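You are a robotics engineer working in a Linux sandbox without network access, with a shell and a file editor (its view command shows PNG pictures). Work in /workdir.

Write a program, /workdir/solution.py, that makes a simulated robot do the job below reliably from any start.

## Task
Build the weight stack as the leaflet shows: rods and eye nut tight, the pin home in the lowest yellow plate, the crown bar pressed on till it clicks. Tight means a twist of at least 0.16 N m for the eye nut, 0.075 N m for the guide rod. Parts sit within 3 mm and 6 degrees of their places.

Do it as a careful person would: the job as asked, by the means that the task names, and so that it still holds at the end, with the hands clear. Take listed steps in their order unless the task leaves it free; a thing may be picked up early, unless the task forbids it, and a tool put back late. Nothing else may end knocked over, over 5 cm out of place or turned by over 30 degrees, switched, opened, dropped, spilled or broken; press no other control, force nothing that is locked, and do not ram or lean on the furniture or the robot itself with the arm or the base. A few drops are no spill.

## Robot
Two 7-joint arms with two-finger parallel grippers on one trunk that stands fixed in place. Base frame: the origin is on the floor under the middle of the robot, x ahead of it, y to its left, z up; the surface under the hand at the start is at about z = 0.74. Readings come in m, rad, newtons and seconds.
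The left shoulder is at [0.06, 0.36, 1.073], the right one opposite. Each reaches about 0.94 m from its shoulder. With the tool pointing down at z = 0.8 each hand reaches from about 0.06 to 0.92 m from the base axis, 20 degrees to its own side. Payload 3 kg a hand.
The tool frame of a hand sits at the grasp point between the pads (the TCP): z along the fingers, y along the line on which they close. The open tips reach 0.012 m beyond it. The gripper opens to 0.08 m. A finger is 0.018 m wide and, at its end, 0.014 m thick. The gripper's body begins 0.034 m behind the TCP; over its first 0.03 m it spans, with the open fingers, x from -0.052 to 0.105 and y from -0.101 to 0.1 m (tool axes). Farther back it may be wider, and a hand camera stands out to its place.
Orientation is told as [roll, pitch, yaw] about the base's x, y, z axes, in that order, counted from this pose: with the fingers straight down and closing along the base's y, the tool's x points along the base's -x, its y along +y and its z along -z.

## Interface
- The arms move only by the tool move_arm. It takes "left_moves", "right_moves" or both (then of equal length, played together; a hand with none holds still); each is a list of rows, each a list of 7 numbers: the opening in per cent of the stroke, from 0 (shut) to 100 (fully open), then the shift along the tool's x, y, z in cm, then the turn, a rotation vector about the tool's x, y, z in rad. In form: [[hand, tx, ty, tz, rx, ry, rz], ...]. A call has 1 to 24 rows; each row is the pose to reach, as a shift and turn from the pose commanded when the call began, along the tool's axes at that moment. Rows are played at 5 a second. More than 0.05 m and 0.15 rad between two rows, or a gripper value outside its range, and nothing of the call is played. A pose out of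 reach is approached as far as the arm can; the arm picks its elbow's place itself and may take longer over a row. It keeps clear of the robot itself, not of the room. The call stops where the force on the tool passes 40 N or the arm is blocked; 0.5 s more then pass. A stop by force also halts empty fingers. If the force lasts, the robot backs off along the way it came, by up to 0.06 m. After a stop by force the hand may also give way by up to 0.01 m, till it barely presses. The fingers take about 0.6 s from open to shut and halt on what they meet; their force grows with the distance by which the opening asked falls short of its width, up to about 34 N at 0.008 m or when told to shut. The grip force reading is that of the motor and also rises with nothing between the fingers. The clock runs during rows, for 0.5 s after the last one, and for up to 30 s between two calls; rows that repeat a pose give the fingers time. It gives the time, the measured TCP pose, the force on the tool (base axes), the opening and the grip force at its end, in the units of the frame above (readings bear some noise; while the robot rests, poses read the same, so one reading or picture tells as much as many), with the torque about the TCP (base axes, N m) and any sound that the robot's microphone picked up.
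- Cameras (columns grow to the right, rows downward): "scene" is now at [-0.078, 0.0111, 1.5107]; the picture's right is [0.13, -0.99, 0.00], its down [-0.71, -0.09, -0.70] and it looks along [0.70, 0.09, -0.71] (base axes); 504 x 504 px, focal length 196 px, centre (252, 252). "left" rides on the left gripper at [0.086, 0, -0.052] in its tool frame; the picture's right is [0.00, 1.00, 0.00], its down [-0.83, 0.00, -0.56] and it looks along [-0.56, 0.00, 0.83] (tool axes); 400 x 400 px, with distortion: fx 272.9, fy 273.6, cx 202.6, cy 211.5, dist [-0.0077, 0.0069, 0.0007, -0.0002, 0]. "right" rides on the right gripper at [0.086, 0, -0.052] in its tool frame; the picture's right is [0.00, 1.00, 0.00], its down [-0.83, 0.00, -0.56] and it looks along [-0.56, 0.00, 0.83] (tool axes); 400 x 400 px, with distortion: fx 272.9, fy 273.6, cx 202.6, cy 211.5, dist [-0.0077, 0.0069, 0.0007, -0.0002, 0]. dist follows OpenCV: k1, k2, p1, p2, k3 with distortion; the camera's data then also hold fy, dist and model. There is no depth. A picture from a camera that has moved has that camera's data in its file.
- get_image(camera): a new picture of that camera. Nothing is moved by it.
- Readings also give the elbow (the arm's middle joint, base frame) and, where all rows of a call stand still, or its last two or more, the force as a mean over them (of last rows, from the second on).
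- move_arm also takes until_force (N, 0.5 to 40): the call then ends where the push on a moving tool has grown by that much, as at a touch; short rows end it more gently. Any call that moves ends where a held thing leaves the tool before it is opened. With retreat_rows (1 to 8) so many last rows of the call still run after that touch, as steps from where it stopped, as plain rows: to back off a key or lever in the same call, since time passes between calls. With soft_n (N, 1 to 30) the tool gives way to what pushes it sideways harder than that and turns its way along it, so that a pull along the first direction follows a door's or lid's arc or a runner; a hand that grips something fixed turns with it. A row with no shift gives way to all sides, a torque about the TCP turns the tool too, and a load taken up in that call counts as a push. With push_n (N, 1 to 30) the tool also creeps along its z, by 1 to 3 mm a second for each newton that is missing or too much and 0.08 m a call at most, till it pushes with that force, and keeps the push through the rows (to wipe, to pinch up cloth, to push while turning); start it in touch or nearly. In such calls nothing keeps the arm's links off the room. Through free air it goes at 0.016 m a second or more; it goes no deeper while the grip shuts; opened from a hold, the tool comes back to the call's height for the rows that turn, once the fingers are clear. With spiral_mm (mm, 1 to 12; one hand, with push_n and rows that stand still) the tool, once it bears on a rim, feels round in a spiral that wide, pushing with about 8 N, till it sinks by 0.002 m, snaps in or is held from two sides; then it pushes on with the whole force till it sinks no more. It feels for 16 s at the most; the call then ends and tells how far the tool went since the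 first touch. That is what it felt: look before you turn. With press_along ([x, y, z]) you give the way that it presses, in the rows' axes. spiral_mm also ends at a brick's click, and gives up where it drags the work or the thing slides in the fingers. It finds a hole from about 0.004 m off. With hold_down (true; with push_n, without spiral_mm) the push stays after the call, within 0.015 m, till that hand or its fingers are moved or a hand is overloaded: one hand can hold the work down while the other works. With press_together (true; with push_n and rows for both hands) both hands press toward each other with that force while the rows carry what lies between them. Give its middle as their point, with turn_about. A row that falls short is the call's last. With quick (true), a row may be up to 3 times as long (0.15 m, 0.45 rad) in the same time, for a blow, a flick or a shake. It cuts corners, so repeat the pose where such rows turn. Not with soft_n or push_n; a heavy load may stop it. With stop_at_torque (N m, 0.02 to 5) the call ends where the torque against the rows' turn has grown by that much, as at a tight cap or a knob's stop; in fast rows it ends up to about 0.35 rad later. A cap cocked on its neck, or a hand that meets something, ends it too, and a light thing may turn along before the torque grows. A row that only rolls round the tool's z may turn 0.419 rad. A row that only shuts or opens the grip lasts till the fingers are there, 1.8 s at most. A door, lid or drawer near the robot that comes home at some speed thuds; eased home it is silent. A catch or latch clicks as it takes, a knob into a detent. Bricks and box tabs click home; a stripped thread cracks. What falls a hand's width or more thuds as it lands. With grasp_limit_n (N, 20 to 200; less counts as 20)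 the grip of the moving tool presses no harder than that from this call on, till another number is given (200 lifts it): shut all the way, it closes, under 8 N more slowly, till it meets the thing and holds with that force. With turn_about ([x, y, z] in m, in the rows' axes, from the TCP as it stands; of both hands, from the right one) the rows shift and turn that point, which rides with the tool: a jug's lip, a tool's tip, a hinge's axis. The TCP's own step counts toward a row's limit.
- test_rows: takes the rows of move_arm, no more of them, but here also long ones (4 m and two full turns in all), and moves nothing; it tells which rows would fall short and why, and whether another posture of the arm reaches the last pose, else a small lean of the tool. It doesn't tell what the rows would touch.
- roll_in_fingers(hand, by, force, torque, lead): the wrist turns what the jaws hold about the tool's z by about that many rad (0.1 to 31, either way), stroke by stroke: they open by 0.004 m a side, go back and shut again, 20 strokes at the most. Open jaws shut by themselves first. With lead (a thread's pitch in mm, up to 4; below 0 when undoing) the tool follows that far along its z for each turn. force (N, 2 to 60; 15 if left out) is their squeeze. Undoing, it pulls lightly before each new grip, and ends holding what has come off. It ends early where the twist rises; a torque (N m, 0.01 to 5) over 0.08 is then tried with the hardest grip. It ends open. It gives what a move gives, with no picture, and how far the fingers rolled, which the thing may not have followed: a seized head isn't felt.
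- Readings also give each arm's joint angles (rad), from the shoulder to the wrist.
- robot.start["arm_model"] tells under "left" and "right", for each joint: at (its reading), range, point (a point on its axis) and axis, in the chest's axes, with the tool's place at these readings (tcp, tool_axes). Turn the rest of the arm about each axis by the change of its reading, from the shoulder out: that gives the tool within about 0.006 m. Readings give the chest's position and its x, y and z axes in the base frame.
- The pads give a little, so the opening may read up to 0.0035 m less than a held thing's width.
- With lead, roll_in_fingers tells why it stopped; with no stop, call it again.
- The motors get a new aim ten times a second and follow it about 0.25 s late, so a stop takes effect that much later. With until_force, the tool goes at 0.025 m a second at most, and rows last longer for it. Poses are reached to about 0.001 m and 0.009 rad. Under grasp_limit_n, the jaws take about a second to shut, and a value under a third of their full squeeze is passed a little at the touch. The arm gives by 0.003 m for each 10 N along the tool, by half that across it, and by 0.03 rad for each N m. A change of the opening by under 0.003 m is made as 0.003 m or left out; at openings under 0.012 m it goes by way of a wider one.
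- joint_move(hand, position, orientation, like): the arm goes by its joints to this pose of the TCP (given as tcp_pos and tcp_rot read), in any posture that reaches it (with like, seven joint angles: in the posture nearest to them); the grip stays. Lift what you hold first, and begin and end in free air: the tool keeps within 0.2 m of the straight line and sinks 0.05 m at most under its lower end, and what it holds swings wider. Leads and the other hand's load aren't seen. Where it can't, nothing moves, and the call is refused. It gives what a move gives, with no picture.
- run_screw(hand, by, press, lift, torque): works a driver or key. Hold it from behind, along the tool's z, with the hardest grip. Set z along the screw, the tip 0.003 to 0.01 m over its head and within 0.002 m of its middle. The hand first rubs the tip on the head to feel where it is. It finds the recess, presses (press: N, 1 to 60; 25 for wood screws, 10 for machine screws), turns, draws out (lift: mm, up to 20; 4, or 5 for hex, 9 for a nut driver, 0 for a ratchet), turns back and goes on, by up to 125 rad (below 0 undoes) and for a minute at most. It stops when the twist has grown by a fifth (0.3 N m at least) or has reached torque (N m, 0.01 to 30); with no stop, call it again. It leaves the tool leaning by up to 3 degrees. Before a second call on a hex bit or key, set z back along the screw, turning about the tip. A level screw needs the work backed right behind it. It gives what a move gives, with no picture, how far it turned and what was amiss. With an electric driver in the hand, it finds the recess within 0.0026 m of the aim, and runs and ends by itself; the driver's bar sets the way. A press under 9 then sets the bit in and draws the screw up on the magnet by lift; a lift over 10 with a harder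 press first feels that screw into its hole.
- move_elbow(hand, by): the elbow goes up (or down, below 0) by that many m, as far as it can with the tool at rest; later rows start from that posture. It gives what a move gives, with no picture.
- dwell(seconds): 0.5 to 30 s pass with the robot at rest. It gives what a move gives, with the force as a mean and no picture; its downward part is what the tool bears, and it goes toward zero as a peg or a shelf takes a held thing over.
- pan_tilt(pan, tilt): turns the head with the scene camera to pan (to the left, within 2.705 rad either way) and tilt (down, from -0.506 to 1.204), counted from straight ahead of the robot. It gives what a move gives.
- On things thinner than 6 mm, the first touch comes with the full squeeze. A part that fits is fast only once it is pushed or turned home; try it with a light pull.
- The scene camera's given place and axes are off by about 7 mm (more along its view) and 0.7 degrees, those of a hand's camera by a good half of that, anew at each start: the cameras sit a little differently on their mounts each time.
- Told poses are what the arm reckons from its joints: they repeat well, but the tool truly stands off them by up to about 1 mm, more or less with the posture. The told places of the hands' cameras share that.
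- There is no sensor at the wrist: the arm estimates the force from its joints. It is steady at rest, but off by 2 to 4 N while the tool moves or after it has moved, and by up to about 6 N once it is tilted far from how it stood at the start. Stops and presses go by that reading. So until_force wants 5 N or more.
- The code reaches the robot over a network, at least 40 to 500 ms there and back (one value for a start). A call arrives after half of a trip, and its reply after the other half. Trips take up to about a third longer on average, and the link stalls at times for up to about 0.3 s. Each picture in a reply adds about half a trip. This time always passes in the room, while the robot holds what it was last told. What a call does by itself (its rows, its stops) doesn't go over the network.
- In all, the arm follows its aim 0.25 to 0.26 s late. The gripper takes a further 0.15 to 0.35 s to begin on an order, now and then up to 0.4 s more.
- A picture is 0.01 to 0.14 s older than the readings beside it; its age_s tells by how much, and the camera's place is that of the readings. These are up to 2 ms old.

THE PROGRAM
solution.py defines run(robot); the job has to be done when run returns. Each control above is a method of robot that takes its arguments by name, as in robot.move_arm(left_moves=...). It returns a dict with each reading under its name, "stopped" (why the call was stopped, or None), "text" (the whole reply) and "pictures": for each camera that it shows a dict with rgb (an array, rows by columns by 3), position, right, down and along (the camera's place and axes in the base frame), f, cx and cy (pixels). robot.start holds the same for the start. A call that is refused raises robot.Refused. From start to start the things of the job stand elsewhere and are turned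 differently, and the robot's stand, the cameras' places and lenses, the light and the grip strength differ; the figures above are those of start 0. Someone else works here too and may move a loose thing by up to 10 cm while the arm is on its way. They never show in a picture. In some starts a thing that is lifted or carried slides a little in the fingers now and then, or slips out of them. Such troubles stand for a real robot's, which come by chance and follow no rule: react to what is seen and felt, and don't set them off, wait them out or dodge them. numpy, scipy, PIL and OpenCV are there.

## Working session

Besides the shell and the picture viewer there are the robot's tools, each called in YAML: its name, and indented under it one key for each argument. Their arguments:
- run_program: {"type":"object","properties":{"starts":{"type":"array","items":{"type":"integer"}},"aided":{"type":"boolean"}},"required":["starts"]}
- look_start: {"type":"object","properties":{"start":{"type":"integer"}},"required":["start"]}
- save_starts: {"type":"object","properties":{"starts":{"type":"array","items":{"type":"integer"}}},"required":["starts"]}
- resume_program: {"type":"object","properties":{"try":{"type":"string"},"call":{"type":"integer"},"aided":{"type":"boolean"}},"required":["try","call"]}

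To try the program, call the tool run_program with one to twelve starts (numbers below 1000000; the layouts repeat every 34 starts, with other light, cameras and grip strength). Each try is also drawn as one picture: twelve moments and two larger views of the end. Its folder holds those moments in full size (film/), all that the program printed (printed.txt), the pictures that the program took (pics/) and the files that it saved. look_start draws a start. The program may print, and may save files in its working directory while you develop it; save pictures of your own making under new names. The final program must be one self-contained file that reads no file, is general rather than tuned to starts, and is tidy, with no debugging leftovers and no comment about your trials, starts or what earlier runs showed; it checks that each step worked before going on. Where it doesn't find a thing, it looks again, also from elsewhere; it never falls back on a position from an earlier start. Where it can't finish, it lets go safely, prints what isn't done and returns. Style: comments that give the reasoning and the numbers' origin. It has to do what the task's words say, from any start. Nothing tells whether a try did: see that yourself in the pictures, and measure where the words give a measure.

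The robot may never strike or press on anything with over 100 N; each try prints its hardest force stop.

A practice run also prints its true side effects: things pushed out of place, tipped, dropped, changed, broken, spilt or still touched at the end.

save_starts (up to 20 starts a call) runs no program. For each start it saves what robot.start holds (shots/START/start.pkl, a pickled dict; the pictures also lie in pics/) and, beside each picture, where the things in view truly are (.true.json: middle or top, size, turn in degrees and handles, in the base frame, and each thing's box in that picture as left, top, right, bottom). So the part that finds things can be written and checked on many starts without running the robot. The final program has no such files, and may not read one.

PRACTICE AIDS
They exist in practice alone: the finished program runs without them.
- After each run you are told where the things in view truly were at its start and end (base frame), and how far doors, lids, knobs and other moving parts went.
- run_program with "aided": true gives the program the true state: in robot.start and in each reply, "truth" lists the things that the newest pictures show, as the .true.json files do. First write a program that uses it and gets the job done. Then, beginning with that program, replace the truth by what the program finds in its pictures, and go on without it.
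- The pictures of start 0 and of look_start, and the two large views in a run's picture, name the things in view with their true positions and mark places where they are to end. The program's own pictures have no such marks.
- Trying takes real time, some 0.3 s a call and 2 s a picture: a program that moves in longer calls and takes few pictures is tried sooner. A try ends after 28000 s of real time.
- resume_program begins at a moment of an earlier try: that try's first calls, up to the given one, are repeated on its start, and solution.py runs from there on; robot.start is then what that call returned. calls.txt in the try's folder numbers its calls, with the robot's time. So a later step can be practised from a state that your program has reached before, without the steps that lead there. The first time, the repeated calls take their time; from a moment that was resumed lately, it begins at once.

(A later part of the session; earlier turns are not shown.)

run_program:
  starts: [0,2,4,6,7,8,10,13,21,22,30,31]

```text
start 0: the program ran to its end; ended at 468 s after 208 calls; force stops 0; side effects: none; picture: runs/035_start0/film.png
truly, at the start (base frame, m): red stack plate middle [0.884, 0.419, 0.746], turned 112.0 degrees; red stack plate middle [0.566, -0.106, 0.746], turned -3.0 degrees; red stack plate middle [0.573, 0.593, 0.746], turned 106.0 degrees; red stack plate middle [0.725, -0.1, 0.746], turned -91.0 degrees; yellow stack plate middle [0.602, -0.044, 0.746], turned 2.0 degrees; yellow stack plate middle [0.497, 0.41, 0.746], turned -160.0 degrees; yellow stack plate middle [0.574, -0.264, 0.746], turned -159.0 degrees; green stack plate middle [0.892, 0.577, 0.746], turned 33.0 degrees; green stack plate middle [0.587,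 -0.176, 0.746], turned -3.0 degrees; green stack plate middle [0.696, 0.326, 0.746], turned 58.0 degrees; head plate middle [0.745, -0.245, 0.82], turned -90.0 degrees; selector pin middle [0.72, 0.197, 0.751], turned -70.0 degrees; rubber buffer middle [0.82, 0.283, 0.747], turned 45.0 degrees; rubber buffer middle [0.786, 0.181, 0.747], turned -82.0 degrees; rubber buffer middle [0.794, 0.346, 0.747], turned -66.0 degrees; rubber buffer middle [0.825, -0.088, 0.747], turned -178.0 degrees
truly, at the end (base frame, m): red stack plate middle [0.884, 0.419, 0.746], turned 112.0 degrees; red stack plate middle [0.566, -0.106, 0.746], turned -3.0 degrees; red stack plate middle [0.573, 0.593, 0.746], turned 106.0 degrees; red stack plate middle [0.725, -0.1, 0.746], turned -91.0 degrees; yellow stack plate middle [0.487, 0.025, 0.746], turned 90.0 degrees; yellow stack plate middle [0.497, 0.41, 0.746], turned -160.0 degrees; yellow stack plate middle [0.574, -0.264, 0.746], turned -159.0 degrees; green stack plate middle [0.892, 0.577, 0.746], turned 33.0 degrees; green stack plate middle [0.587, -0.176, 0.746], turned -3.0 degrees; green stack plate middle [0.696, 0.326, 0.746], turned 58.0 degrees; head plate middle [0.745, -0.245, 0.82], turned -90.0 degrees; eye nut middle [0.84, -0.196, 0.748], turned 84.0 degrees; crown bar middle [0.791, 0.003, 0.746], turned -67.0 degrees; guide rod middle [0.729, 0.207, 0.757], turned -77.0 degrees; guide rod middle [0.61, 0.065, 0.869], turned -174.0 degrees; teal quarter-kilo plate middle [0.565, -0.388, 0.792], turned -90.0 degrees
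truly, parts that move: light switch rocker turns from -7 (shut) to 7 (open) degrees: 7 at the start, 7 to 7 on the way, 7 at the end
rod: the rod's thread has not caught; trying again
rod: the rod is not seen where it stood; trying again
rod: the rod is not seen where it stood; trying again
rod: the rod is not seen where it stood; trying again
rod: the rod is not seen where it stood; trying again
rod: the rod is not seen where it stood; trying again
rod: the rod is not seen where it stood; trying again
FAILED Hopeless('the rod could not be put in its place')

start 2: the program ran to its end; ended at 1892 s after 847 calls; force stops 0; side effects: gs eye is still touched; picture: runs/035_start2/film.png
truly, at the start (base frame, m): red stack plate middle [0.8, 0.296, 0.746], turned 136.0 degrees; red stack plate middle [0.574, -0.266, 0.746], turned -3.0 degrees; red stack plate middle [0.411, 0.153, 0.746], turned -53.0 degrees; red stack plate middle [0.687, -0.249, 0.746], turned -93.0 degrees; yellow stack plate middle [0.565, -0.19, 0.746], turned 1.0 degrees; yellow stack plate middle [0.548, 0.279, 0.746], turned -13.0 degrees; yellow stack plate middle [0.494, -0.423, 0.746], turned 27.0 degrees; green stack plate middle [0.579, 0.192, 0.746], turned 1.0 degrees; green stack plate middle [0.575, -0.329, 0.746], turned -4.0 degrees; green stack plate middle [0.696, 0.153, 0.746], turned -80.0 degrees; head plate middle [0.695, -0.395, 0.82], turned -90.0 degrees; selector pin middle [0.611, 0.137, 0.751], turned -79.0 degrees; rubber buffer middle [0.407, -0.049, 0.747], turned -36.0 degrees; rubber buffer middle [0.763, 0.408, 0.747], turned 95.0 degrees; rubber buffer middle [0.677, -0.077, 0.747], turned -126.0 degrees; rubber buffer middle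 [0.894, -0.343, 0.747], turned 9.0 degrees
truly, at the end (base frame, m): red stack plate middle [0.56, -0.04, 0.814], turned -89.0 degrees; red stack plate middle [0.559, -0.04, 0.778], turned -90.0 degrees; red stack plate middle [0.56, -0.04, 0.79], turned 91.0 degrees; red stack plate middle [0.559, -0.04, 0.802], turned 90.0 degrees; yellow stack plate middle [0.559, -0.04, 0.826], turned 90.0 degrees; yellow stack plate middle [0.559, -0.04, 0.838], turned 90.0 degrees; yellow stack plate middle [0.559, -0.04, 0.85], turned -90.0 degrees; green stack plate middle [0.559, -0.04, 0.862], turned -90.0 degrees; green stack plate middle [0.559, -0.041, 0.874], turned 90.0 degrees; green stack plate middle [0.56, -0.04, 0.886], turned 91.0 degrees; head plate middle [0.56, -0.04, 0.842], turned -89.0 degrees; selector pin middle [0.55, -0.04, 0.825], turned 93.0 degrees; eye nut middle [0.462, 0.001, 1.039], turned 26.0 degrees; crown bar middle [0.38, -0.174, 0.746], turned -90.0 degrees; guide rod middle [0.559, 0.005, 0.869], turned -171.0 degrees; guide rod middle [0.56, -0.085, 0.869], turned -170.0 degrees
red: the stack is not seen where it stood; trying again
yellow: right arm: stopped in row 3 (right hand): the held thing left the tool; the commanded pose is now the measured one; trying again
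green: right arm: stopped in row 3 (right hand): the held thing left the tool; the commanded pose is now the measured one; trying again
nut: the left hand does not hold the nut as it should; trying again
nut: left arm: a pose was out of reach; trying again
nut: no clear way for the left arm; trying again
nut: no place to lay down the nut; trying again
nut: no place to lay down the nut; trying again
nut: no place to lay down the nut; trying again
nut: no place to lay down the nut; trying again
FAILED Hopeless('the nut could not be put in its place')

start 4: the program ran to its end; ended at 2597 s after 903 calls; force stops 0; side effects: none; picture: runs/035_start4/film.png
truly, at the start (base frame, m): red stack plate middle [0.415, 0.179, 0.746], turned 90.0 degrees; red stack plate middle [0.572, -0.168, 0.746], turned 1.0 degrees; red stack plate middle [0.563, 0.545, 0.746], turned -111.0 degrees; red stack plate middle [0.675, -0.139, 0.746], turned -92.0 degrees; yellow stack plate middle [0.571, -0.084, 0.746], turned 0.0 degrees; yellow stack plate middle [0.564, 0.31, 0.746], turned -48.0 degrees; yellow stack plate middle [0.374, -0.259, 0.746], turned 163.0 degrees; green stack plate middle [0.725, 0.267, 0.746], turned -82.0 degrees; green stack plate middle [0.572, -0.267, 0.746], turned 13.0 degrees; green stack plate middle [0.863, 0.42, 0.746], turned -48.0 degrees; head plate middle [0.695, -0.295, 0.82], turned -90.0 degrees; selector pin middle [0.68, 0.161, 0.751], turned -67.0 degrees; rubber buffer middle [0.75, 0.02, 0.747], turned -122.0 degrees; rubber buffer middle [0.435, 0.283, 0.747], turned 128.0 degrees; rubber buffer middle [0.745, -0.069, 0.747], turned -159.0 degrees; rubber buffer middle [0.816, -0.218, 0.747], turned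 -17.0 degrees
truly, at the end (base frame, m): red stack plate middle [0.561, 0.06, 0.778], turned 90.0 degrees; red stack plate middle [0.561, 0.06, 0.79], turned 90.0 degrees; red stack plate middle [0.56, 0.061, 0.814], turned 90.0 degrees; red stack plate middle [0.561, 0.06, 0.802], turned 90.0 degrees; yellow stack plate middle [0.561, 0.06, 0.826], turned 90.0 degrees; yellow stack plate middle [0.56, 0.06, 0.838], turned -90.0 degrees; yellow stack plate middle [0.561, 0.06, 0.85], turned 90.0 degrees; green stack plate middle [0.56, 0.06, 0.862], turned 90.0 degrees; green stack plate middle [0.561, 0.06, 0.874], turned 90.0 degrees; green stack plate middle [0.561, 0.06, 0.886], turned -90.0 degrees; head plate middle [0.561, 0.06, 0.842], turned -90.0 degrees; selector pin middle [0.551, 0.06, 0.825], turned -91.0 degrees; rubber buffer middle [0.454, -0.2, 0.747], turned -121.0 degrees; rubber buffer middle [0.561, 0.105, 0.765], turned 37.0 degrees; rubber buffer middle [0.561, 0.015, 0.765], turned -69.0 degrees; rubber buffer middle [0.654, -0.2, 0.747], turned -16.0 degrees
rod: the rod does not find its thread; trying again
buffer: right arm: stopped in row 2 (right hand): the held thing left the tool; the commanded pose is now the measured one; trying again
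buffer: right arm: stopped in row 2 (right hand): the held thing left the tool; the commanded pose is now the measured one; trying again
buffer: right arm: stopped in row 2 (right hand): the held thing left the tool; the commanded pose is now the measured one; trying again
nut: the right hand does not hold the nut as it should; trying again
FAILED Hopeless('no nut can be reached')

start 6: the program ran to its end; ended at 1325 s after 498 calls; force stops 7, the hardest at 62 N; side effects: pr orange2 is still touched; picture: runs/035_start6/film.png
truly, at the start (base frame, m): red stack plate middle [0.61, 0.255, 0.746], turned -4.0 degrees; red stack plate middle [0.618, -0.107, 0.746], turned 1.0 degrees; red stack plate middle [0.558, 0.516, 0.746], turned 150.0 degrees; red stack plate middle [0.756, -0.042, 0.746], turned -92.0 degrees; yellow stack plate middle [0.572, -0.039, 0.746], turned -5.0 degrees; yellow stack plate middle [0.566, 0.406, 0.746], turned -1.0 degrees; yellow stack plate middle [0.628, -0.291, 0.746], turned 175.0 degrees; green stack plate middle [0.585, 0.329, 0.746], turned -16.0 degrees; green stack plate middle [0.627, -0.191, 0.746], turned 19.0 degrees; green stack plate middle [0.737, 0.321, 0.746], turned 0.0 degrees; head plate middle [0.745, -0.245, 0.82], turned -90.0 degrees; selector pin middle [0.728, 0.111, 0.751], turned -105.0 degrees; rubber buffer middle [0.816, -0.018, 0.747], turned -75.0 degrees; rubber buffer middle [0.464, 0.084, 0.747], turned -65.0 degrees; rubber buffer middle [0.828, -0.141, 0.747], turned 115.0 degrees; eye nut middle [0.819, -0.23, 0.748], turned -117.0 degrees
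truly, at the end (base frame, m): red stack plate middle [0.61, 0.11, 0.778], turned 90.0 degrees; red stack plate middle [0.611, 0.11, 0.802], turned 90.0 degrees; red stack plate middle [0.61, 0.111, 0.814], turned 90.0 degrees; red stack plate middle [0.611, 0.11, 0.79], turned -90.0 degrees; yellow stack plate middle [0.61, 0.11, 0.826], turned -90.0 degrees; yellow stack plate middle [0.611, 0.111, 0.838], turned -90.0 degrees; yellow stack plate middle [0.628, -0.291, 0.746], turned 175.0 degrees; green stack plate middle [0.585, 0.329, 0.746], turned -16.0 degrees; green stack plate middle [0.627, -0.191, 0.746], turned 19.0 degrees; green stack plate middle [0.737, 0.321, 0.746], turned 0.0 degrees; head plate middle [0.745, -0.245, 0.82], turned -90.0 degrees; selector pin middle [0.487, 0.182, 0.751], turned -180.0 degrees; rubber buffer middle [0.828, -0.141, 0.747], turned 115.0 degrees; eye nut middle [0.819, -0.23, 0.748], turned -117.0 degrees; crown bar middle [0.411, -0.019, 0.746], turned -90.0 degrees; guide rod middle [0.61, 0.155, 0.869], turned -174.0 degrees
rod: the rod does not find its thread; trying again
buffer: left arm: stopped in row 2 (left hand): the held thing left the tool; the commanded pose is now the measured one; trying again
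yellow: right arm: stopped in row 19 (right hand): the force on the tool passed its limit at 56 N (the readings are from after the stop); the commanded pose is now the measured one; trying again
yellow: right arm: stopped in row 3 (right hand): the force on the tool passed its limit at 52 N (the readings are from after the stop); the commanded pose is now the measured one; trying again
yellow: right arm: stopped in row 2 (right hand): the force on the tool passed its limit at 62 N (the readings are from after the stop); the commanded pose is now the measured one; trying again
yellow: right arm: stopped in row 2 (right hand): the force on the tool passed its limit at 52 N (the readings are from after the stop); the commanded pose is now the measured one; trying again
yellow: right arm: stopped in row 2 (right hand): the force on the tool passed its limit at 50 N (the readings are from after the stop); the commanded pose is now the measured one; trying again
yellow: right arm: stopped in row 2 (right hand): the force on the tool passed its limit at 52 N (the readings are from after the stop); the commanded pose is now the measured one; trying again
yellow: right arm: stopped in row 2 (right hand): the force on the tool passed its limit at 54 N (the readings are from after the stop); the commanded pose is now the measured one; trying again
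FAILED Hopeless('the yellow could not be put in its place')

start 7: the program ran to its end; ended at 1641 s after 712 calls; force stops 0; side effects: none; picture: runs/035_start7/film.png
truly, at the start (base frame, m): red stack plate middle [0.604, 0.059, 0.746], turned -11.0 degrees; red stack plate middle [0.588, -0.305, 0.746], turned -4.0 degrees; red stack plate middle [0.567, 0.347, 0.746], turned 149.0 degrees; red stack plate middle [0.719, -0.273, 0.746], turned -93.0 degrees; yellow stack plate middle [0.583, -0.236, 0.746], turned 4.0 degrees; yellow stack plate middle [0.597, 0.228, 0.746], turned 8.0 degrees; yellow stack plate middle [0.573, -0.468, 0.746], turned -29.0 degrees; green stack plate middle [0.564, 0.152, 0.746], turned 4.0 degrees; green stack plate middle [0.579, -0.383, 0.746], turned 0.0 degrees; green stack plate middle [0.789, 0.393, 0.746], turned 163.0 degrees; head plate middle [0.745, -0.445, 0.82], turned -90.0 degrees; selector pin middle [0.778, -0.08, 0.751], turned -74.0 degrees; rubber buffer middle [0.848, 0.267, 0.747], turned -8.0 degrees; rubber buffer middle [0.685, 0.135, 0.747], turned 12.0 degrees; rubber buffer middle [0.786, -0.281, 0.747], turned -42.0 degrees; rubber buffer middle [0.772, 0.091, 0.747], turned 53.0 degrees
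truly, at the end (base frame, m): red stack plate middle [0.61, -0.09, 0.778], turned 90.0 degrees; red stack plate middle [0.61, -0.09, 0.802], turned -90.0 degrees; red stack plate middle [0.61, -0.089, 0.814], turned 90.0 degrees; red stack plate middle [0.61, -0.09, 0.79], turned 90.0 degrees; yellow stack plate middle [0.61, -0.09, 0.826], turned 90.0 degrees; yellow stack plate middle [0.61, -0.089, 0.838], turned -90.0 degrees; yellow stack plate middle [0.61, -0.09, 0.85], turned -90.0 degrees; green stack plate middle [0.61, -0.089, 0.862], turned -90.0 degrees; green stack plate middle [0.611, -0.089, 0.874], turned 90.0 degrees; green stack plate middle [0.61, -0.089, 0.886], turned -90.0 degrees; head plate middle [0.611, -0.09, 0.842], turned -90.0 degrees; selector pin middle [0.576, -0.092, 0.822], turned -92.0 degrees; rubber buffer middle [0.61, -0.134, 0.765], turned -74.0 degrees; rubber buffer middle [0.786, -0.281, 0.747], turned -42.0 degrees; rubber buffer middle [0.61, -0.045, 0.765], turned -36.0 degrees; eye nut middle [0.83, -0.422, 0.748], turned -23.0 degrees
pin: the pin is not seen in its hole; trying again
pin: no clear way for the left arm; trying again
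pin: no clear view of the stack; trying again
pin: no clear view of the stack; trying again
pin: no clear view of the stack; trying again
pin: no clear view of the stack; trying again
pin: no clear view of the stack; trying again
FAILED Hopeless('the pin could not be put in its place')

start 8: the program ran to its end; ended at 919 s after 355 calls; force stops 1, the hardest at 40 N; side effects: gs plate0 is still touched; picture: runs/035_start8/film.png
truly, at the start (base frame, m): red stack plate middle [0.577, 0.259, 0.746], turned 6.0 degrees; red stack plate middle [0.61, -0.115, 0.746], turned 1.0 degrees; red stack plate middle [0.5, 0.43, 0.746], turned -65.0 degrees; red stack plate middle [0.813, -0.02, 0.746], turned -91.0 degrees; yellow stack plate middle [0.688, -0.041, 0.746], turned -11.0 degrees; yellow stack plate middle [0.638, 0.544, 0.746], turned 173.0 degrees; yellow stack plate middle [0.428, -0.216, 0.746], turned -20.0 degrees; green stack plate middle [0.578, 0.319, 0.746], turned -1.0 degrees; green stack plate middle [0.588, -0.173, 0.746], turned 2.0 degrees; green stack plate middle [0.752, 0.305, 0.746], turned -101.0 degrees; head plate middle [0.745, -0.245, 0.82], turned -90.0 degrees; selector pin middle [0.721, 0.197, 0.751], turned -83.0 degrees; rubber buffer middle [0.489, 0.05, 0.747], turned 18.0 degrees; rubber buffer middle [0.839, 0.433, 0.747], turned 91.0 degrees; rubber buffer middle [0.853, -0.135, 0.747], turned 96.0 degrees; eye nut middle [0.661, -0.262, 0.748], turned -66.0 degrees
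truly, at the end (base frame, m): red stack plate middle [0.488, 0.2, 0.787], turned 90.0 degrees; red stack plate middle [0.61, -0.115, 0.746], turned 1.0 degrees; red stack plate middle [0.5, 0.43, 0.746], turned -65.0 degrees; red stack plate middle [0.413, 0.075, 0.746], turned 90.0 degrees; yellow stack plate middle [0.688, -0.041, 0.746], turned -11.0 degrees; yellow stack plate middle [0.638, 0.544, 0.746], turned 173.0 degrees; yellow stack plate middle [0.428, -0.216, 0.746], turned -20.0 degrees; green stack plate middle [0.578, 0.319, 0.746], turned -1.0 degrees; green stack plate middle [0.588, -0.173, 0.746], turned 2.0 degrees; head plate middle [0.745, -0.245, 0.82], turned -90.0 degrees; selector pin middle [0.62, 0.374, 0.751], turned 90.0 degrees; rubber buffer middle [0.864, -0.218, 0.747], turned 24.0 degrees; eye nut middle [0.661, -0.262, 0.748], turned -66.0 degrees; crown bar middle [0.49, -0.05, 0.746], turned -180.0 degrees; guide rod middle [0.61, 0.155, 0.869], turned -173.0 degrees; guide rod middle [0.61, 0.065, 0.869], turned -175.0 degrees
red: no way to bring the red over the rods; trying again
red: no way to bring the red over the rods; trying again
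red: no way to bring the red over the rods; trying again
red: no way to bring the red over the rods; trying again
red: left arm: stopped in row 1 (left hand): the force on the tool passed its limit at 40 N (the readings are from after the stop); the commanded pose is now the measured one; trying again
red: no way to bring the red over the rods; trying again
red: no way to bring the red over the rods; trying again
FAILED Hopeless('the red could not be put in its place')

start 10: the program ran to its end; ended at 1065 s after 436 calls; force stops 0; side effects: none; picture: runs/035_start10/film.png
truly, at the start (base frame, m): red stack plate middle [0.609, 0.391, 0.746], turned -83.0 degrees; red stack plate middle [0.567, -0.148, 0.746], turned 1.0 degrees; red stack plate middle [0.785, 0.367, 0.746], turned 90.0 degrees; red stack plate middle [0.68, -0.145, 0.746], turned -90.0 degrees; yellow stack plate middle [0.546, -0.086, 0.746], turned 8.0 degrees; yellow stack plate middle [0.434, 0.315, 0.746], turned -63.0 degrees; yellow stack plate middle [0.539, -0.312, 0.746], turned -177.0 degrees; green stack plate middle [0.57, 0.246, 0.746], turned 15.0 degrees; green stack plate middle [0.529, -0.245, 0.746], turned 174.0 degrees; green stack plate middle [0.685, 0.252, 0.746], turned -91.0 degrees; head plate middle [0.695, -0.295, 0.82], turned -90.0 degrees; selector pin middle [0.705, 0.129, 0.751], turned -99.0 degrees; rubber buffer middle [0.78, -0.087, 0.747], turned -19.0 degrees; rubber buffer middle [0.773, 0.214, 0.747], turned -132.0 degrees; rubber buffer middle [0.429, 0.084, 0.747], turned -13.0 degrees; rubber buffer middle [0.747, -0.205, 0.747], turned 171.0 degrees
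truly, at the end (base frame, m): red stack plate middle [0.559, 0.059, 0.802], turned 89.0 degrees; red stack plate middle [0.56, 0.06, 0.778], turned 90.0 degrees; red stack plate middle [0.559, 0.06, 0.814], turned -90.0 degrees; red stack plate middle [0.56, 0.06, 0.79], turned 90.0 degrees; yellow stack plate middle [0.56, 0.06, 0.826], turned 90.0 degrees; yellow stack plate middle [0.434, 0.315, 0.746], turned -63.0 degrees; yellow stack plate middle [0.539, -0.312, 0.746], turned -177.0 degrees; green stack plate middle [0.57, 0.246, 0.746], turned 15.0 degrees; green stack plate middle [0.529, -0.245, 0.746], turned 174.0 degrees; green stack plate middle [0.685, 0.252, 0.746], turned -91.0 degrees; head plate middle [0.695, -0.295, 0.82], turned -90.0 degrees; selector pin middle [0.442, 0.164, 0.751], turned 135.0 degrees; rubber buffer middle [0.78, -0.087, 0.747], turned -19.0 degrees; rubber buffer middle [0.559, 0.105, 0.765], turned 139.0 degrees; rubber buffer middle [0.747, -0.205, 0.747], turned 171.0 degrees; eye nut middle [0.829, -0.246, 0.748], turned -27.0 degrees
yellow: no clear way for the right arm; trying again
yellow: no clear way for the right arm; trying again
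yellow: no clear way for the right arm; trying again
yellow: no clear way for the right arm; trying again
yellow: no clear way for the right arm; trying again
yellow: no clear way for the right arm; trying again
yellow: no clear way for the right arm; trying again
FAILED Hopeless('the yellow could not be put in its place')

start 13: the program ran to its end; ended at 1442 s after 550 calls; force stops 0; side effects: none; picture: runs/035_start13/film.png
truly, at the start (base frame, m): red stack plate middle [0.49, 0.328, 0.746], turned 14.0 degrees; red stack plate middle [0.579, -0.172, 0.746], turned 9.0 degrees; red stack plate middle [0.593, 0.424, 0.746], turned -4.0 degrees; red stack plate middle [0.772, -0.138, 0.746], turned -92.0 degrees; yellow stack plate middle [0.647, -0.102, 0.746], turned -7.0 degrees; yellow stack plate middle [0.924, 0.416, 0.746], turned -86.0 degrees; yellow stack plate middle [0.879, -0.23, 0.746], turned 95.0 degrees; green stack plate middle [0.771, 0.257, 0.746], turned -1.0 degrees; green stack plate middle [0.542, -0.289, 0.746], turned -95.0 degrees; green stack plate middle [0.793, 0.548, 0.746], turned 11.0 degrees; head plate middle [0.795, -0.295, 0.82], turned -90.0 degrees; selector pin middle [0.775, 0.132, 0.751], turned -60.0 degrees; rubber buffer middle [0.52, 0.213, 0.747], turned -30.0 degrees; rubber buffer middle [0.837, -0.052, 0.747], turned -90.0 degrees; rubber buffer middle [0.652, 0.227, 0.747], turned -87.0 degrees; rubber buffer middle [0.718, -0.312, 0.747], turned 93.0 degrees
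truly, at the end (base frame, m): red stack plate middle [0.659, 0.06, 0.79], turned -90.0 degrees; red stack plate middle [0.66, 0.06, 0.778], turned 91.0 degrees; red stack plate middle [0.66, 0.06, 0.802], turned 90.0 degrees; red stack plate middle [0.66, 0.06, 0.814], turned -90.0 degrees; yellow stack plate middle [0.66, 0.06, 0.826], turned -90.0 degrees; yellow stack plate middle [0.924, 0.416, 0.746], turned -86.0 degrees; yellow stack plate middle [0.879, -0.23, 0.746], turned 95.0 degrees; green stack plate middle [0.771, 0.257, 0.746], turned -1.0 degrees; green stack plate middle [0.542, -0.289, 0.746], turned -95.0 degrees; green stack plate middle [0.793, 0.548, 0.746], turned 11.0 degrees; head plate middle [0.795, -0.295, 0.82], turned -90.0 degrees; selector pin middle [0.552, 0.165, 0.751], turned -46.0 degrees; rubber buffer middle [0.837, -0.052, 0.747], turned -90.0 degrees; rubber buffer middle [0.718, -0.312, 0.747], turned 93.0 degrees; eye nut middle [0.539, -0.025, 0.763], turned -180.0 degrees; crown bar middle [0.685, 0.325, 0.746], turned -179.0 degrees
clearing the site: no clear way for the right arm; trying again
clearing the site: no clear way for the right arm; trying again
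clearing the site: no clear way for the right arm; trying again
clearing the site: no clear way for the right arm; trying again
clearing the site: no clear way for the right arm; trying again
clearing the site: no clear way for the right arm; trying again
yellow: no clear way for the right arm; trying again
yellow: no clear way for the right arm; trying again
yellow: no clear way for the right arm; trying again
yellow: no clear way for the right arm; trying again
yellow: no clear way for the right arm; trying again
yellow: no clear way for the right arm; trying again
yellow: no clear way for the right arm; trying again
FAILED Hopeless('the yellow could not be put in its place')

start 21: the program ran to its end; ended at 720 s after 242 calls; force stops 0; side effects: none; picture: runs/035_start21/film.png
truly, at the start (base frame, m): red stack plate middle [0.661, 0.159, 0.746], turned 0.0 degrees; red stack plate middle [0.516, -0.088, 0.746], turned -16.0 degrees; red stack plate middle [0.576, 0.442, 0.746], turned -85.0 degrees; red stack plate middle [0.885, -0.35, 0.746], turned -123.0 degrees; yellow stack plate middle [0.657, -0.188, 0.746], turned -5.0 degrees; yellow stack plate middle [0.888, 0.357, 0.746], turned 79.0 degrees; yellow stack plate middle [0.668, -0.358, 0.746], turned 152.0 degrees; green stack plate middle [0.472, 0.253, 0.746], turned 117.0 degrees; green stack plate middle [0.642, -0.257, 0.746], turned 4.0 degrees; green stack plate middle [0.683, 0.286, 0.746], turned -80.0 degrees; head plate middle [0.795, -0.345, 0.82], turned -90.0 degrees; selector pin middle [0.763, 0.06, 0.751], turned -101.0 degrees; rubber buffer middle [0.778, -0.205, 0.747], turned 117.0 degrees; rubber buffer middle [0.813, 0.152, 0.747], turned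 -175.0 degrees; rubber buffer middle [0.781, 0.215, 0.747], turned -135.0 degrees; rubber buffer middle [0.782, -0.145, 0.747], turned -133.0 degrees
truly, at the end (base frame, m): red stack plate middle [0.538, 0.15, 0.746], turned 45.0 degrees; red stack plate middle [0.516, -0.088, 0.746], turned -16.0 degrees; red stack plate middle [0.576, 0.442, 0.746], turned -85.0 degrees; red stack plate middle [0.885, -0.35, 0.746], turned -123.0 degrees; yellow stack plate middle [0.657, -0.188, 0.746], turned -5.0 degrees; yellow stack plate middle [0.888, 0.357, 0.746], turned 79.0 degrees; yellow stack plate middle [0.668, -0.358, 0.746], turned 152.0 degrees; green stack plate middle [0.472, 0.253, 0.746], turned 117.0 degrees; green stack plate middle [0.642, -0.257, 0.746], turned 4.0 degrees; green stack plate middle [0.683, 0.286, 0.746], turned -80.0 degrees; head plate middle [0.795, -0.345, 0.82], turned -90.0 degrees; selector pin middle [0.507, 0.05, 0.751], turned -90.0 degrees; rubber buffer middle [0.778, -0.205, 0.747], turned 117.0 degrees; rubber buffer middle [0.813, 0.152, 0.747], turned -175.0 degrees; rubber buffer middle [0.762, -0.092, 0.747], turned -116.0 degrees; eye nut middle [0.387, -0.409, 0.748], turned 68.0 degrees
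clearing the site: the left hand does not hold the nut as it should; trying again
clearing the site: no place to lay down the nut; trying again
clearing the site: no place to lay down the nut; trying again
clearing the site: no place to lay down the nut; trying again
clearing the site: no place to lay down the nut; trying again
clearing the site: no place to lay down the nut; trying again
FAILED Hopeless('no buffer can be reached')

start 22: the program ran to its end; ended at 3181 s after 1152 calls; force stops 1, the hardest at 40 N; side effects: none; picture: runs/035_start22/film.png
truly, at the start (base frame, m): red stack plate middle [0.618, 0.278, 0.746], turned -6.0 degrees; red stack plate middle [0.56, -0.108, 0.746], turned -3.0 degrees; red stack plate middle [0.94, 0.422, 0.746], turned -135.0 degrees; red stack plate middle [0.733, -0.043, 0.746], turned 110.0 degrees; yellow stack plate middle [0.568, -0.047, 0.746], turned 5.0 degrees; yellow stack plate middle [0.521, 0.429, 0.746], turned 114.0 degrees; yellow stack plate middle [0.416, -0.15, 0.746], turned 125.0 degrees; green stack plate middle [0.857, 0.523, 0.746], turned -179.0 degrees; green stack plate middle [0.592, -0.217, 0.746], turned 18.0 degrees; green stack plate middle [0.737, 0.314, 0.746], turned -92.0 degrees; head plate middle [0.745, -0.245, 0.82], turned -90.0 degrees; selector pin middle [0.747, 0.21, 0.751], turned -89.0 degrees; rubber buffer middle [0.801, 0.3, 0.747], turned -124.0 degrees; rubber buffer middle [0.681, 0.431, 0.747], turned 73.0 degrees; rubber buffer middle [0.813, -0.038, 0.747], turned 67.0 degrees; rubber buffer middle [0.818, -0.162, 0.747], turned -65.0 degrees
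truly, at the end (base frame, m): red stack plate middle [0.608, 0.109, 0.778], turned 89.0 degrees; red stack plate middle [0.608, 0.11, 0.802], turned -91.0 degrees; red stack plate middle [0.608, 0.109, 0.814], turned 89.0 degrees; red stack plate middle [0.608, 0.109, 0.79], turned 89.0 degrees; yellow stack plate middle [0.608, 0.109, 0.826], turned 89.0 degrees; yellow stack plate middle [0.608, 0.109, 0.85], turned -91.0 degrees; yellow stack plate middle [0.608, 0.109, 0.838], turned 89.0 degrees; green stack plate middle [0.608, 0.109, 0.886], turned 89.0 degrees; green stack plate middle [0.608, 0.11, 0.874], turned 89.0 degrees; green stack plate middle [0.608, 0.109, 0.862], turned 89.0 degrees; head plate middle [0.609, 0.11, 0.842], turned -91.0 degrees; rubber buffer middle [0.681, 0.431, 0.747], turned 73.0 degrees; rubber buffer middle [0.687, -0.175, 0.747], turned -67.0 degrees; eye nut middle [0.609, 0.11, 0.936], turned -106.0 degrees; crown bar middle [0.46, 0.025, 0.746], turned 45.0 degrees; guide rod middle [0.609, 0.154, 0.869], turned -177.0 degrees
rod: the rod does not find its thread; trying again
rod: the rod does not find its thread; trying again
red: the stack is not seen where it stood; trying again
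red: left arm: stopped in row 3 (left hand): the force on the tool passed its limit at 40 N (the readings are from after the stop); the commanded pose is now the measured one; trying again
red: left arm: stopped in row 3 (left hand): the held thing left the tool; the commanded pose is now the measured one; trying again
yellow: the stack is not seen where it stood; trying again
green: left arm: stopped in row 5 (left hand): the held thing left the tool; the commanded pose is now the measured one; trying again
green: the stack is not seen where it stood; trying again
pin: the pin is not seen in its hole; trying again
nut: right arm: stopped in row 2 (right hand): the held thing left the tool; the commanded pose is now the measured one; trying again
nut: right arm: stopped in row 2 (right hand): the held thing left the tool; the commanded pose is now the measured one; trying again
nut: the nut's thread has not caught; trying again
nut: right arm: a pose was out of reach; trying again
nut: right arm: a pose was out of reach; trying again
FAILED Hopeless('no nut can be found')

start 30: the program ran to its end; ended at 481 s after 205 calls; force stops 0; side effects: none; picture: runs/035_start30/film.png
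truly, at the start (base frame, m): red stack plate middle [0.607, 0.149, 0.746], turned 0.0 degrees; red stack plate middle [0.625, -0.202, 0.746], turned 4.0 degrees; red stack plate middle [0.697, 0.459, 0.746], turned -74.0 degrees; red stack plate middle [0.819, -0.176, 0.746], turned -60.0 degrees; yellow stack plate middle [0.68, -0.142, 0.746], turned -3.0 degrees; yellow stack plate middle [0.556, 0.315, 0.746], turned 92.0 degrees; yellow stack plate middle [0.941, -0.302, 0.746], turned -46.0 degrees; green stack plate middle [0.716, 0.237, 0.746], turned -1.0 degrees; green stack plate middle [0.595, -0.367, 0.746], turned -8.0 degrees; green stack plate middle [0.913, 0.32, 0.746], turned -31.0 degrees; head plate middle [0.795, -0.345, 0.82], turned -90.0 degrees; selector pin middle [0.737, 0.187, 0.751], turned -96.0 degrees; rubber buffer middle [0.673, 0.339, 0.747], turned 32.0 degrees; rubber buffer middle [0.905, 0.431, 0.747], turned -42.0 degrees; rubber buffer middle [0.843, 0.166, 0.747], turned -31.0 degrees; rubber buffer middle [0.472, -0.274, 0.747], turned 165.0 degrees
truly, at the end (base frame, m): red stack plate middle [0.607, 0.149, 0.746], turned 0.0 degrees; red stack plate middle [0.625, -0.202, 0.746], turned 4.0 degrees; red stack plate middle [0.697, 0.459, 0.746], turned -74.0 degrees; red stack plate middle [0.819, -0.176, 0.746], turned -60.0 degrees; yellow stack plate middle [0.537, -0.101, 0.746], turned 135.0 degrees; yellow stack plate middle [0.556, 0.315, 0.746], turned 92.0 degrees; yellow stack plate middle [0.941, -0.302, 0.746], turned -46.0 degrees; green stack plate middle [0.716, 0.237, 0.746], turned -1.0 degrees; green stack plate middle [0.595, -0.367, 0.746], turned -8.0 degrees; green stack plate middle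 [0.913, 0.32, 0.746], turned -31.0 degrees; head plate middle [0.795, -0.345, 0.82], turned -90.0 degrees; selector pin middle [0.737, 0.187, 0.751], turned -96.0 degrees; rubber buffer middle [0.673, 0.339, 0.747], turned 32.0 degrees; rubber buffer middle [0.905, 0.431, 0.747], turned -42.0 degrees; rubber buffer middle [0.472, -0.274, 0.747], turned 165.0 degrees; eye nut middle [0.516, 0.083, 0.748], turned 1.0 degrees
rod: left arm: stopped in row 7 (left hand): the held thing left the tool; the commanded pose is now the measured one; trying again
rod: the rod is not seen where it stood; trying again
rod: the rod is not seen where it stood; trying again
rod: the rod is not seen where it stood; trying again
rod: the rod is not seen where it stood; trying again
rod: the rod is not seen where it stood; trying again
rod: the rod is not seen where it stood; trying again
FAILED Hopeless('the rod could not be put in its place')

start 31: the program ran to its end; ended at 1724 s after 796 calls; force stops 1, the hardest at 40 N; side effects: none; picture: runs/035_start31/film.png
truly, at the start (base frame, m): red stack plate middle [0.654, 0.208, 0.746], turned -1.0 degrees; red stack plate middle [0.627, -0.188, 0.746], turned -1.0 degrees; red stack plate middle [0.593, 0.518, 0.746], turned -42.0 degrees; red stack plate middle [0.785, -0.098, 0.746], turned -84.0 degrees; yellow stack plate middle [0.674, -0.12, 0.746], turned -1.0 degrees; yellow stack plate middle [0.611, 0.365, 0.746], turned -160.0 degrees; yellow stack plate middle [0.58, -0.281, 0.746], turned -5.0 degrees; green stack plate middle [0.602, 0.28, 0.746], turned 11.0 degrees; green stack plate middle [0.921, -0.356, 0.746], turned 99.0 degrees; green stack plate middle [0.85, 0.216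, 0.746], turned -87.0 degrees; head plate middle [0.795, -0.295, 0.82], turned -90.0 degrees; selector pin middle [0.769, 0.213, 0.751], turned -112.0 degrees; rubber buffer middle [0.514, 0.069, 0.747], turned 137.0 degrees; rubber buffer middle [0.862, 0.342, 0.747], turned 112.0 degrees; rubber buffer middle [0.767, 0.141, 0.747], turned -7.0 degrees; rubber buffer middle [0.877, -0.203, 0.747], turned -65.0 degrees
truly, at the end (base frame, m): red stack plate middle [0.661, 0.06, 0.778], turned -90.0 degrees; red stack plate middle [0.659, 0.061, 0.79], turned 90.0 degrees; red stack plate middle [0.661, 0.06, 0.802], turned -90.0 degrees; red stack plate middle [0.659, 0.06, 0.814], turned -90.0 degrees; yellow stack plate middle [0.659, 0.06, 0.826], turned 90.0 degrees; yellow stack plate middle [0.66, 0.06, 0.838], turned 90.0 degrees; yellow stack plate middle [0.66, 0.06, 0.85], turned -90.0 degrees; green stack plate middle [0.661, 0.061, 0.862], turned -90.0 degrees; green stack plate middle [0.907, -0.504, 0.746], turned 102.0 degrees; green stack plate middle [0.661, 0.06, 0.874], turned 90.0 degrees; head plate middle [0.715, -0.173, 0.753], turned -5.0 degrees; rubber buffer middle [0.877, -0.203, 0.747], turned -65.0 degrees; eye nut middle [0.405, -0.247, 0.748], turned -106.0 degrees; crown bar middle [0.536, -0.053, 0.746], turned -90.0 degrees; guide rod middle [0.66, 0.105, 0.869], turned -168.0 degrees; guide rod middle [0.66, 0.015, 0.869], turned -172.0 degrees
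clearing the site: left arm: a pose was out of reach; trying again
red: right arm: stopped in row 1 (right hand): the force on the tool passed its limit at 40 N (the readings are from after the stop); the commanded pose is now the measured one; trying again
green: right arm: stopped in row 11 (right hand): the held thing left the tool; the commanded pose is now the measured one; trying again
FAILED Hopeless('no green can be found')
```

```bash
cd /workdir
for s in 0 30 4 6 22; do echo "== $s"; grep -n -A400 -e '--- step 0' runs/035_start$s/log.txt | awk '/--- step 2/{exit} {print}' | grep -v -e 'checkpoint' -e 'File "' -e '^[0-9]*- ' | cut -d- -f2- | cut -c1-210 | grep -e touch\ rod -e went -e TROUBLE -e regard -e roll -e left\ the -e step -e locate | head -24; done
```

```text
== 0
-- step 0 rod
[122 198s v38] regard rod 0.8034 117 [-0.917 -1.441 -0.092] [-0.0005  0.      0.0001] [0.1523 0.083  0.1295] [0.001  0.0013 0.01  ]
[128 208s v38] touch rod [-0.244 -0.328 -0.926] [ 2.9 -0.8 -2.2]
[129 216s v38]    !! roll_in_fingers fingers rolled: 3.002 | strokes: 2
[132 280s v38]    !! roll_in_fingers fingers rolled: 17.104 | strokes: 6
[133 340s v38]    !! roll_in_fingers fingers rolled: 15.708 | strokes: 6
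[134 364s v38]    !! roll_in_fingers fingers rolled: 1.518 | strokes: 3 | stopped: the twist at the wrist rose to the torque asked for
[138 371s v39] locate rod 0.8315 89 [ 0.714 -0.37  -0.296] [ 0.0057 -0.0005  0.    ] [0.238 0.338 0.208] 0.8315
[140 372s v39] --- step 1 rod
[157 402s v43] regard rod 0.7417 120 [-1.3 -1.3  6. ] [-0.0109 -0.0029 -0.    ] [0.1816 0.0868 0.1825] [0.001  0.0015 0.01  ]
[163 413s v43] touch rod [ 0.  -0.8 -3.5] [-1.4  0.9  0. ]
[164 421s v43]    !! roll_in_fingers fingers rolled: 3.002 | strokes: 2
[166 424s v43] TROUBLE rod the rod's thread has not caught
[172 433s v44] locate rod 0.3483 89 [-0.106  0.104  1.22 ] [ 0.0031 -0.0018  0.    ] [0.279 0.352 0.241] 0.2841
[174 436s v45] locate rod 0.2841 88 [0.  0.  4.2] [ 0.004  -0.0003  0.    ] [0.276 0.378 0.736] 0.2273
[178 444s v47] TROUBLE rod the rod is not seen where it stood
[184 448s v49] TROUBLE rod the rod is not seen where it stood
[190 453s v51] TROUBLE rod the rod is not seen where it stood
[196 458s v53] TROUBLE rod the rod is not seen where it stood
[202 463s v55] TROUBLE rod the rod is not seen where it stood
[208 468s v57] TROUBLE rod the rod is not seen where it stood
== 30
-- step 0 rod
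[137 248s v38] regard rod 0.8525 122 [-1.  -0.3  3.4] [-0.0031 -0.005   0.    ] [0.1538 0.0552 0.1824] [0.0007 0.0014 0.01  ]
[143 259s v38] touch rod [-0.2 -0.8 -4.7] [ 1.1  1.4 -2.2]
[144 267s v38]    !! roll_in_fingers fingers rolled: 3.002 | strokes: 2
[147 331s v38]    !! roll_in_fingers fingers rolled: 16.93 | strokes: 6
[148 392s v38]    !! roll_in_fingers fingers rolled: 15.708 | strokes: 6
[149 416s v38]    !! roll_in_fingers fingers rolled: 1.937 | strokes: 3 | stopped: the twist at the wrist rose to the torque asked for
[153 423s v39] locate rod 0.9213 89 [ 0.663 -0.377  0.173] [ 0.0049 -0.0019  0.    ] [0.24  0.332 0.243] 0.9213
[155 425s v39] --- step 1 rod
[168 449s v41]    !! move_arm stopped in row 7 (left hand): the held thing left the tool; the commanded pose is now the measured one
[168 449s v41] TROUBLE rod left arm: stopped in row 7 (left hand): the held thing left the tool; the commanded pose is now the measured one
[175 456s v43] TROUBLE rod the rod is not seen where it stood
[181 461s v45] TROUBLE rod the rod is not seen where it stood
[187 466s v47] TROUBLE rod the rod is not seen where it stood
[193 471s v49] TROUBLE rod the rod is not seen where it stood
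[199 476s v51] TROUBLE rod the rod is not seen where it stood
[205 481s v53] TROUBLE rod the rod is not seen where it stood
== 4
-- step 0 rod
[158 335s v41] regard rod 0.7705 122 [-0.8 -1.7  1.5] [-0.005  -0.0027 -0.0001] [0.1588 0.069  0.1913] [0.0008 0.0014 0.01  ]
[164 347s v41] touch rod [ 0.2 -0.9 -3.5] [-0.1 -2.8 -1.9]
[165 355s v41]    !! roll_in_fingers fingers rolled: 3.002 | strokes: 2
[168 419s v41]    !! roll_in_fingers fingers rolled: 17.104 | strokes: 6
[169 479s v41]    !! roll_in_fingers fingers rolled: 15.708 | strokes: 6
[170 502s v41]    !! roll_in_fingers fingers rolled: 1.536 | strokes: 3 | stopped: the twist at the wrist rose to the torque asked for
[174 509s v42] locate rod 0.7045 88 [ 0.091 -0.072  0.679] [ 0.0019 -0.0033  0.    ] [0.258 0.338 0.233] 0.7045
[176 512s v42] --- step 1 rod
[193 544s v46] regard rod 0.8443 122 [-0.608 -0.445  0.243] [-0.0011 -0.0034  0.    ] [0.1547 0.0575 0.1382] [0.0008 0.0014 0.01  ]
[199 556s v46] touch rod [-0.4 -0.8  2.1] [ 1.9 -1.8 -1.1]
[200 573s v46]    !! move_arm the left tool went since the first touch: [0.0029, 0.0002, -0.0004]
[201 575s v46] touch rod [ 2.5 -0.8  1.4] [ 0.5 -0.4  0.9]
[202 592s v46]    !! move_arm the left tool went since the first touch: [0.003, -0.0001, -0.0005]
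[203 593s v46] touch rod [ 6.1 -1.2  1. ] [ 0.5 -0.4  0.6]
[204 611s v46]    !! move_arm the left tool went since the first touch: [0.0027, -0.0002, -0.0005]
[204 611s v46] TROUBLE rod the rod does not find its thread
[213 623s v48] regard rod 0.875 112 [ 0.4 -0.3 -7.9] [ 0.0021  0.0392 -0.    ] [0.2 0.1 3. ] [0.0011 0.0014 0.01  ]
[219 634s v48] touch rod [-2.8  1.7  2.5] [-0.1 -1.2 -2.7]
[220 652s v48]    !! move_arm the left tool went since the first touch: [-0.0033, -0.0002, 0.0006]
[221 653s v48] touch rod [-3.2 -0.3 -1.4] [ 6.5 -2.6 -3.6]
[222 662s v48]    !! roll_in_fingers fingers rolled: 3.002 | strokes: 2
[225 736s v48]    !! roll_in_fingers fingers rolled: 17.104 | strokes: 6
[226 806s v48]    !! roll_in_fingers fingers rolled: 15.708 | strokes: 6
== 6
-- step 0 rod
[144 269s v41] regard rod 0.6984 126 [ 0.12   0.692 -0.083] [-0.0056  0.0049 -0.    ] [0.1933 0.0554 0.1917] [0.0007 0.0017 0.01  ]
[150 280s v41] touch rod [ 0.681 -0.397 -1.166] [-2.2 -1.3 -3.5]
[151 288s v41]    !! roll_in_fingers fingers rolled: 3.002 | strokes: 2
[154 350s v41]    !! roll_in_fingers fingers rolled: 16.581 | strokes: 6
[155 411s v41]    !! roll_in_fingers fingers rolled: 16.232 | strokes: 6
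[156 434s v41]    !! roll_in_fingers fingers rolled: 1.518 | strokes: 3 | stopped: the twist at the wrist rose to the torque asked for
[160 441s v42] locate rod 0.8202 89 [ 0.902 -0.504 -0.615] [ 0.0057  0.0018 -0.    ] [0.245 0.34  0.228] 0.8202
[162 443s v42] --- step 1 rod
[178 473s v46] regard rod 0.7422 128 [2.  0.4 0.4] [ 0.005   0.0046 -0.    ] [0.1812 0.0537 0.1774] [0.0007 0.0015 0.01  ]
[184 485s v46] touch rod [-0.5 -0.2  1.6] [-0.3 -0.8 -1.5]
[185 502s v46]    !! move_arm the left tool went since the first touch: [0.0021, -0.0005, -0.0003]
[186 504s v46] touch rod [ 2.3 -0.7  1.2] [ 0.5  0.1 -1.7]
[187 521s v46]    !! move_arm the left tool went since the first touch: [0.0025, 0.001, -0.0003]
[188 522s v46] touch rod [ 4.3 -0.1  0.8] [-1.3  0.2  0.4]
[189 539s v46]    !! move_arm the left tool went since the first touch: [0.0026, 0.0012, -0.0003]
[189 539s v46] TROUBLE rod the rod does not find its thread
[198 552s v48] regard rod 0.8281 128 [-0.2695  0.1587 -0.2258] [-0.001   0.0272  0.    ] [0.1876 0.0539 0.1649] [0.0007 0.0015 0.01  ]
[204 564s v48] touch rod [-1.2 -0.1 -2.5] [-0.2  1.8 -2.9]
[205 572s v48]    !! roll_in_fingers fingers rolled: 3.002 | strokes: 2
[208 643s v48]    !! roll_in_fingers fingers rolled: 10.001 | strokes: 8
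[209 706s v48]    !! roll_in_fingers fingers rolled: 15.359 | strokes: 6
[210 758s v48]    !! roll_in_fingers fingers rolled: 8.604 | strokes: 5 | stopped: the twist at the wrist rose to the torque asked for
[214 766s v49] locate rod 0.764 89 [ 0.0299  0.0511 -0.1445] [ 0.0041 -0.0011  0.    ] [0.254 0.338 0.252] 0.764
== 22
-- step 0 rod
[119 243s v35] regard rod 0.7857 126 [ 3.9  0.2 -2.6] [ 0.0016 -0.0275  0.    ] [0.2131 0.0525 0.1824] [0.0006 0.0016 0.01  ]
[125 255s v35] touch rod [1.1 0.3 4.7] [-0.2  0.2  1.1]
[126 273s v35]    !! move_arm the left tool went since the first touch: [0.0001, -0.0025, -0.0001]
[127 275s v35] touch rod [ 0.4 -1.5  4.7] [-0.5  0.  -0.8]
[128 292s v35]    !! move_arm the left tool went since the first touch: [0.0007, -0.0021, -0.0001]
[129 294s v35] touch rod [ 1.2 -5.2  4.6] [-0.3  0.7  1. ]
[130 311s v35]    !! move_arm the left tool went since the first touch: [0.0007, -0.0022, -0.0002]
[130 311s v35] TROUBLE rod the rod does not find its thread
[139 325s v37] regard rod 0.7213 122 [-6.5  0.3  2. ] [-0.0079  0.0613  0.0002] [0.1944 0.0687 0.2125] [0.0007 0.0016 0.01  ]
[145 338s v37] touch rod [1.1 2.5 2.7] [-0.7 -0.2 -1.4]
[146 355s v37]    !! move_arm the left tool went since the first touch: [-0.0003, -0.0023, -0.0001]
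[147 357s v37] touch rod [ 1.9 -0.9  2.5] [-0.9 -0.1  0.9]
[148 374s v37]    !! move_arm the left tool went since the first touch: [0.0013, -0.0022, -0.0001]
[149 376s v37] touch rod [ 2.7 -3.7  2.5] [0.3 0.2 1.2]
[150 394s v37]    !! move_arm the left tool went since the first touch: [0.001, -0.0023, -0.0001]
[150 394s v37] TROUBLE rod the rod does not find its thread
[160 408s v39] regard rod 0.7705 122 [0.724 0.09  0.214] [ 0.0016  0.013  -0.0001] [0.198 0.068 0.384] [0.0008 0.0016 0.01  ]
[166 421s v39] touch rod [0.9 2.6 2.2] [-1.4 -0.5 -1.7]
[167 439s v39]    !! move_arm the left tool went since the first touch: [0.0002, -0.0021, -0.0001]
[168 440s v39] touch rod [ 0.4 -1.5  2.1] [-0.3  0.3  0.6]
[169 458s v39]    !! move_arm the left tool went since the first touch: [0.0002, -0.0007, -0.0034]
[170 460s v39] touch rod [ 1.5 -1.8 -1.4] [-6.1  3.5  0.3]
[171 468s v39]    !! roll_in_fingers fingers rolled: 3.002 | strokes: 2
```

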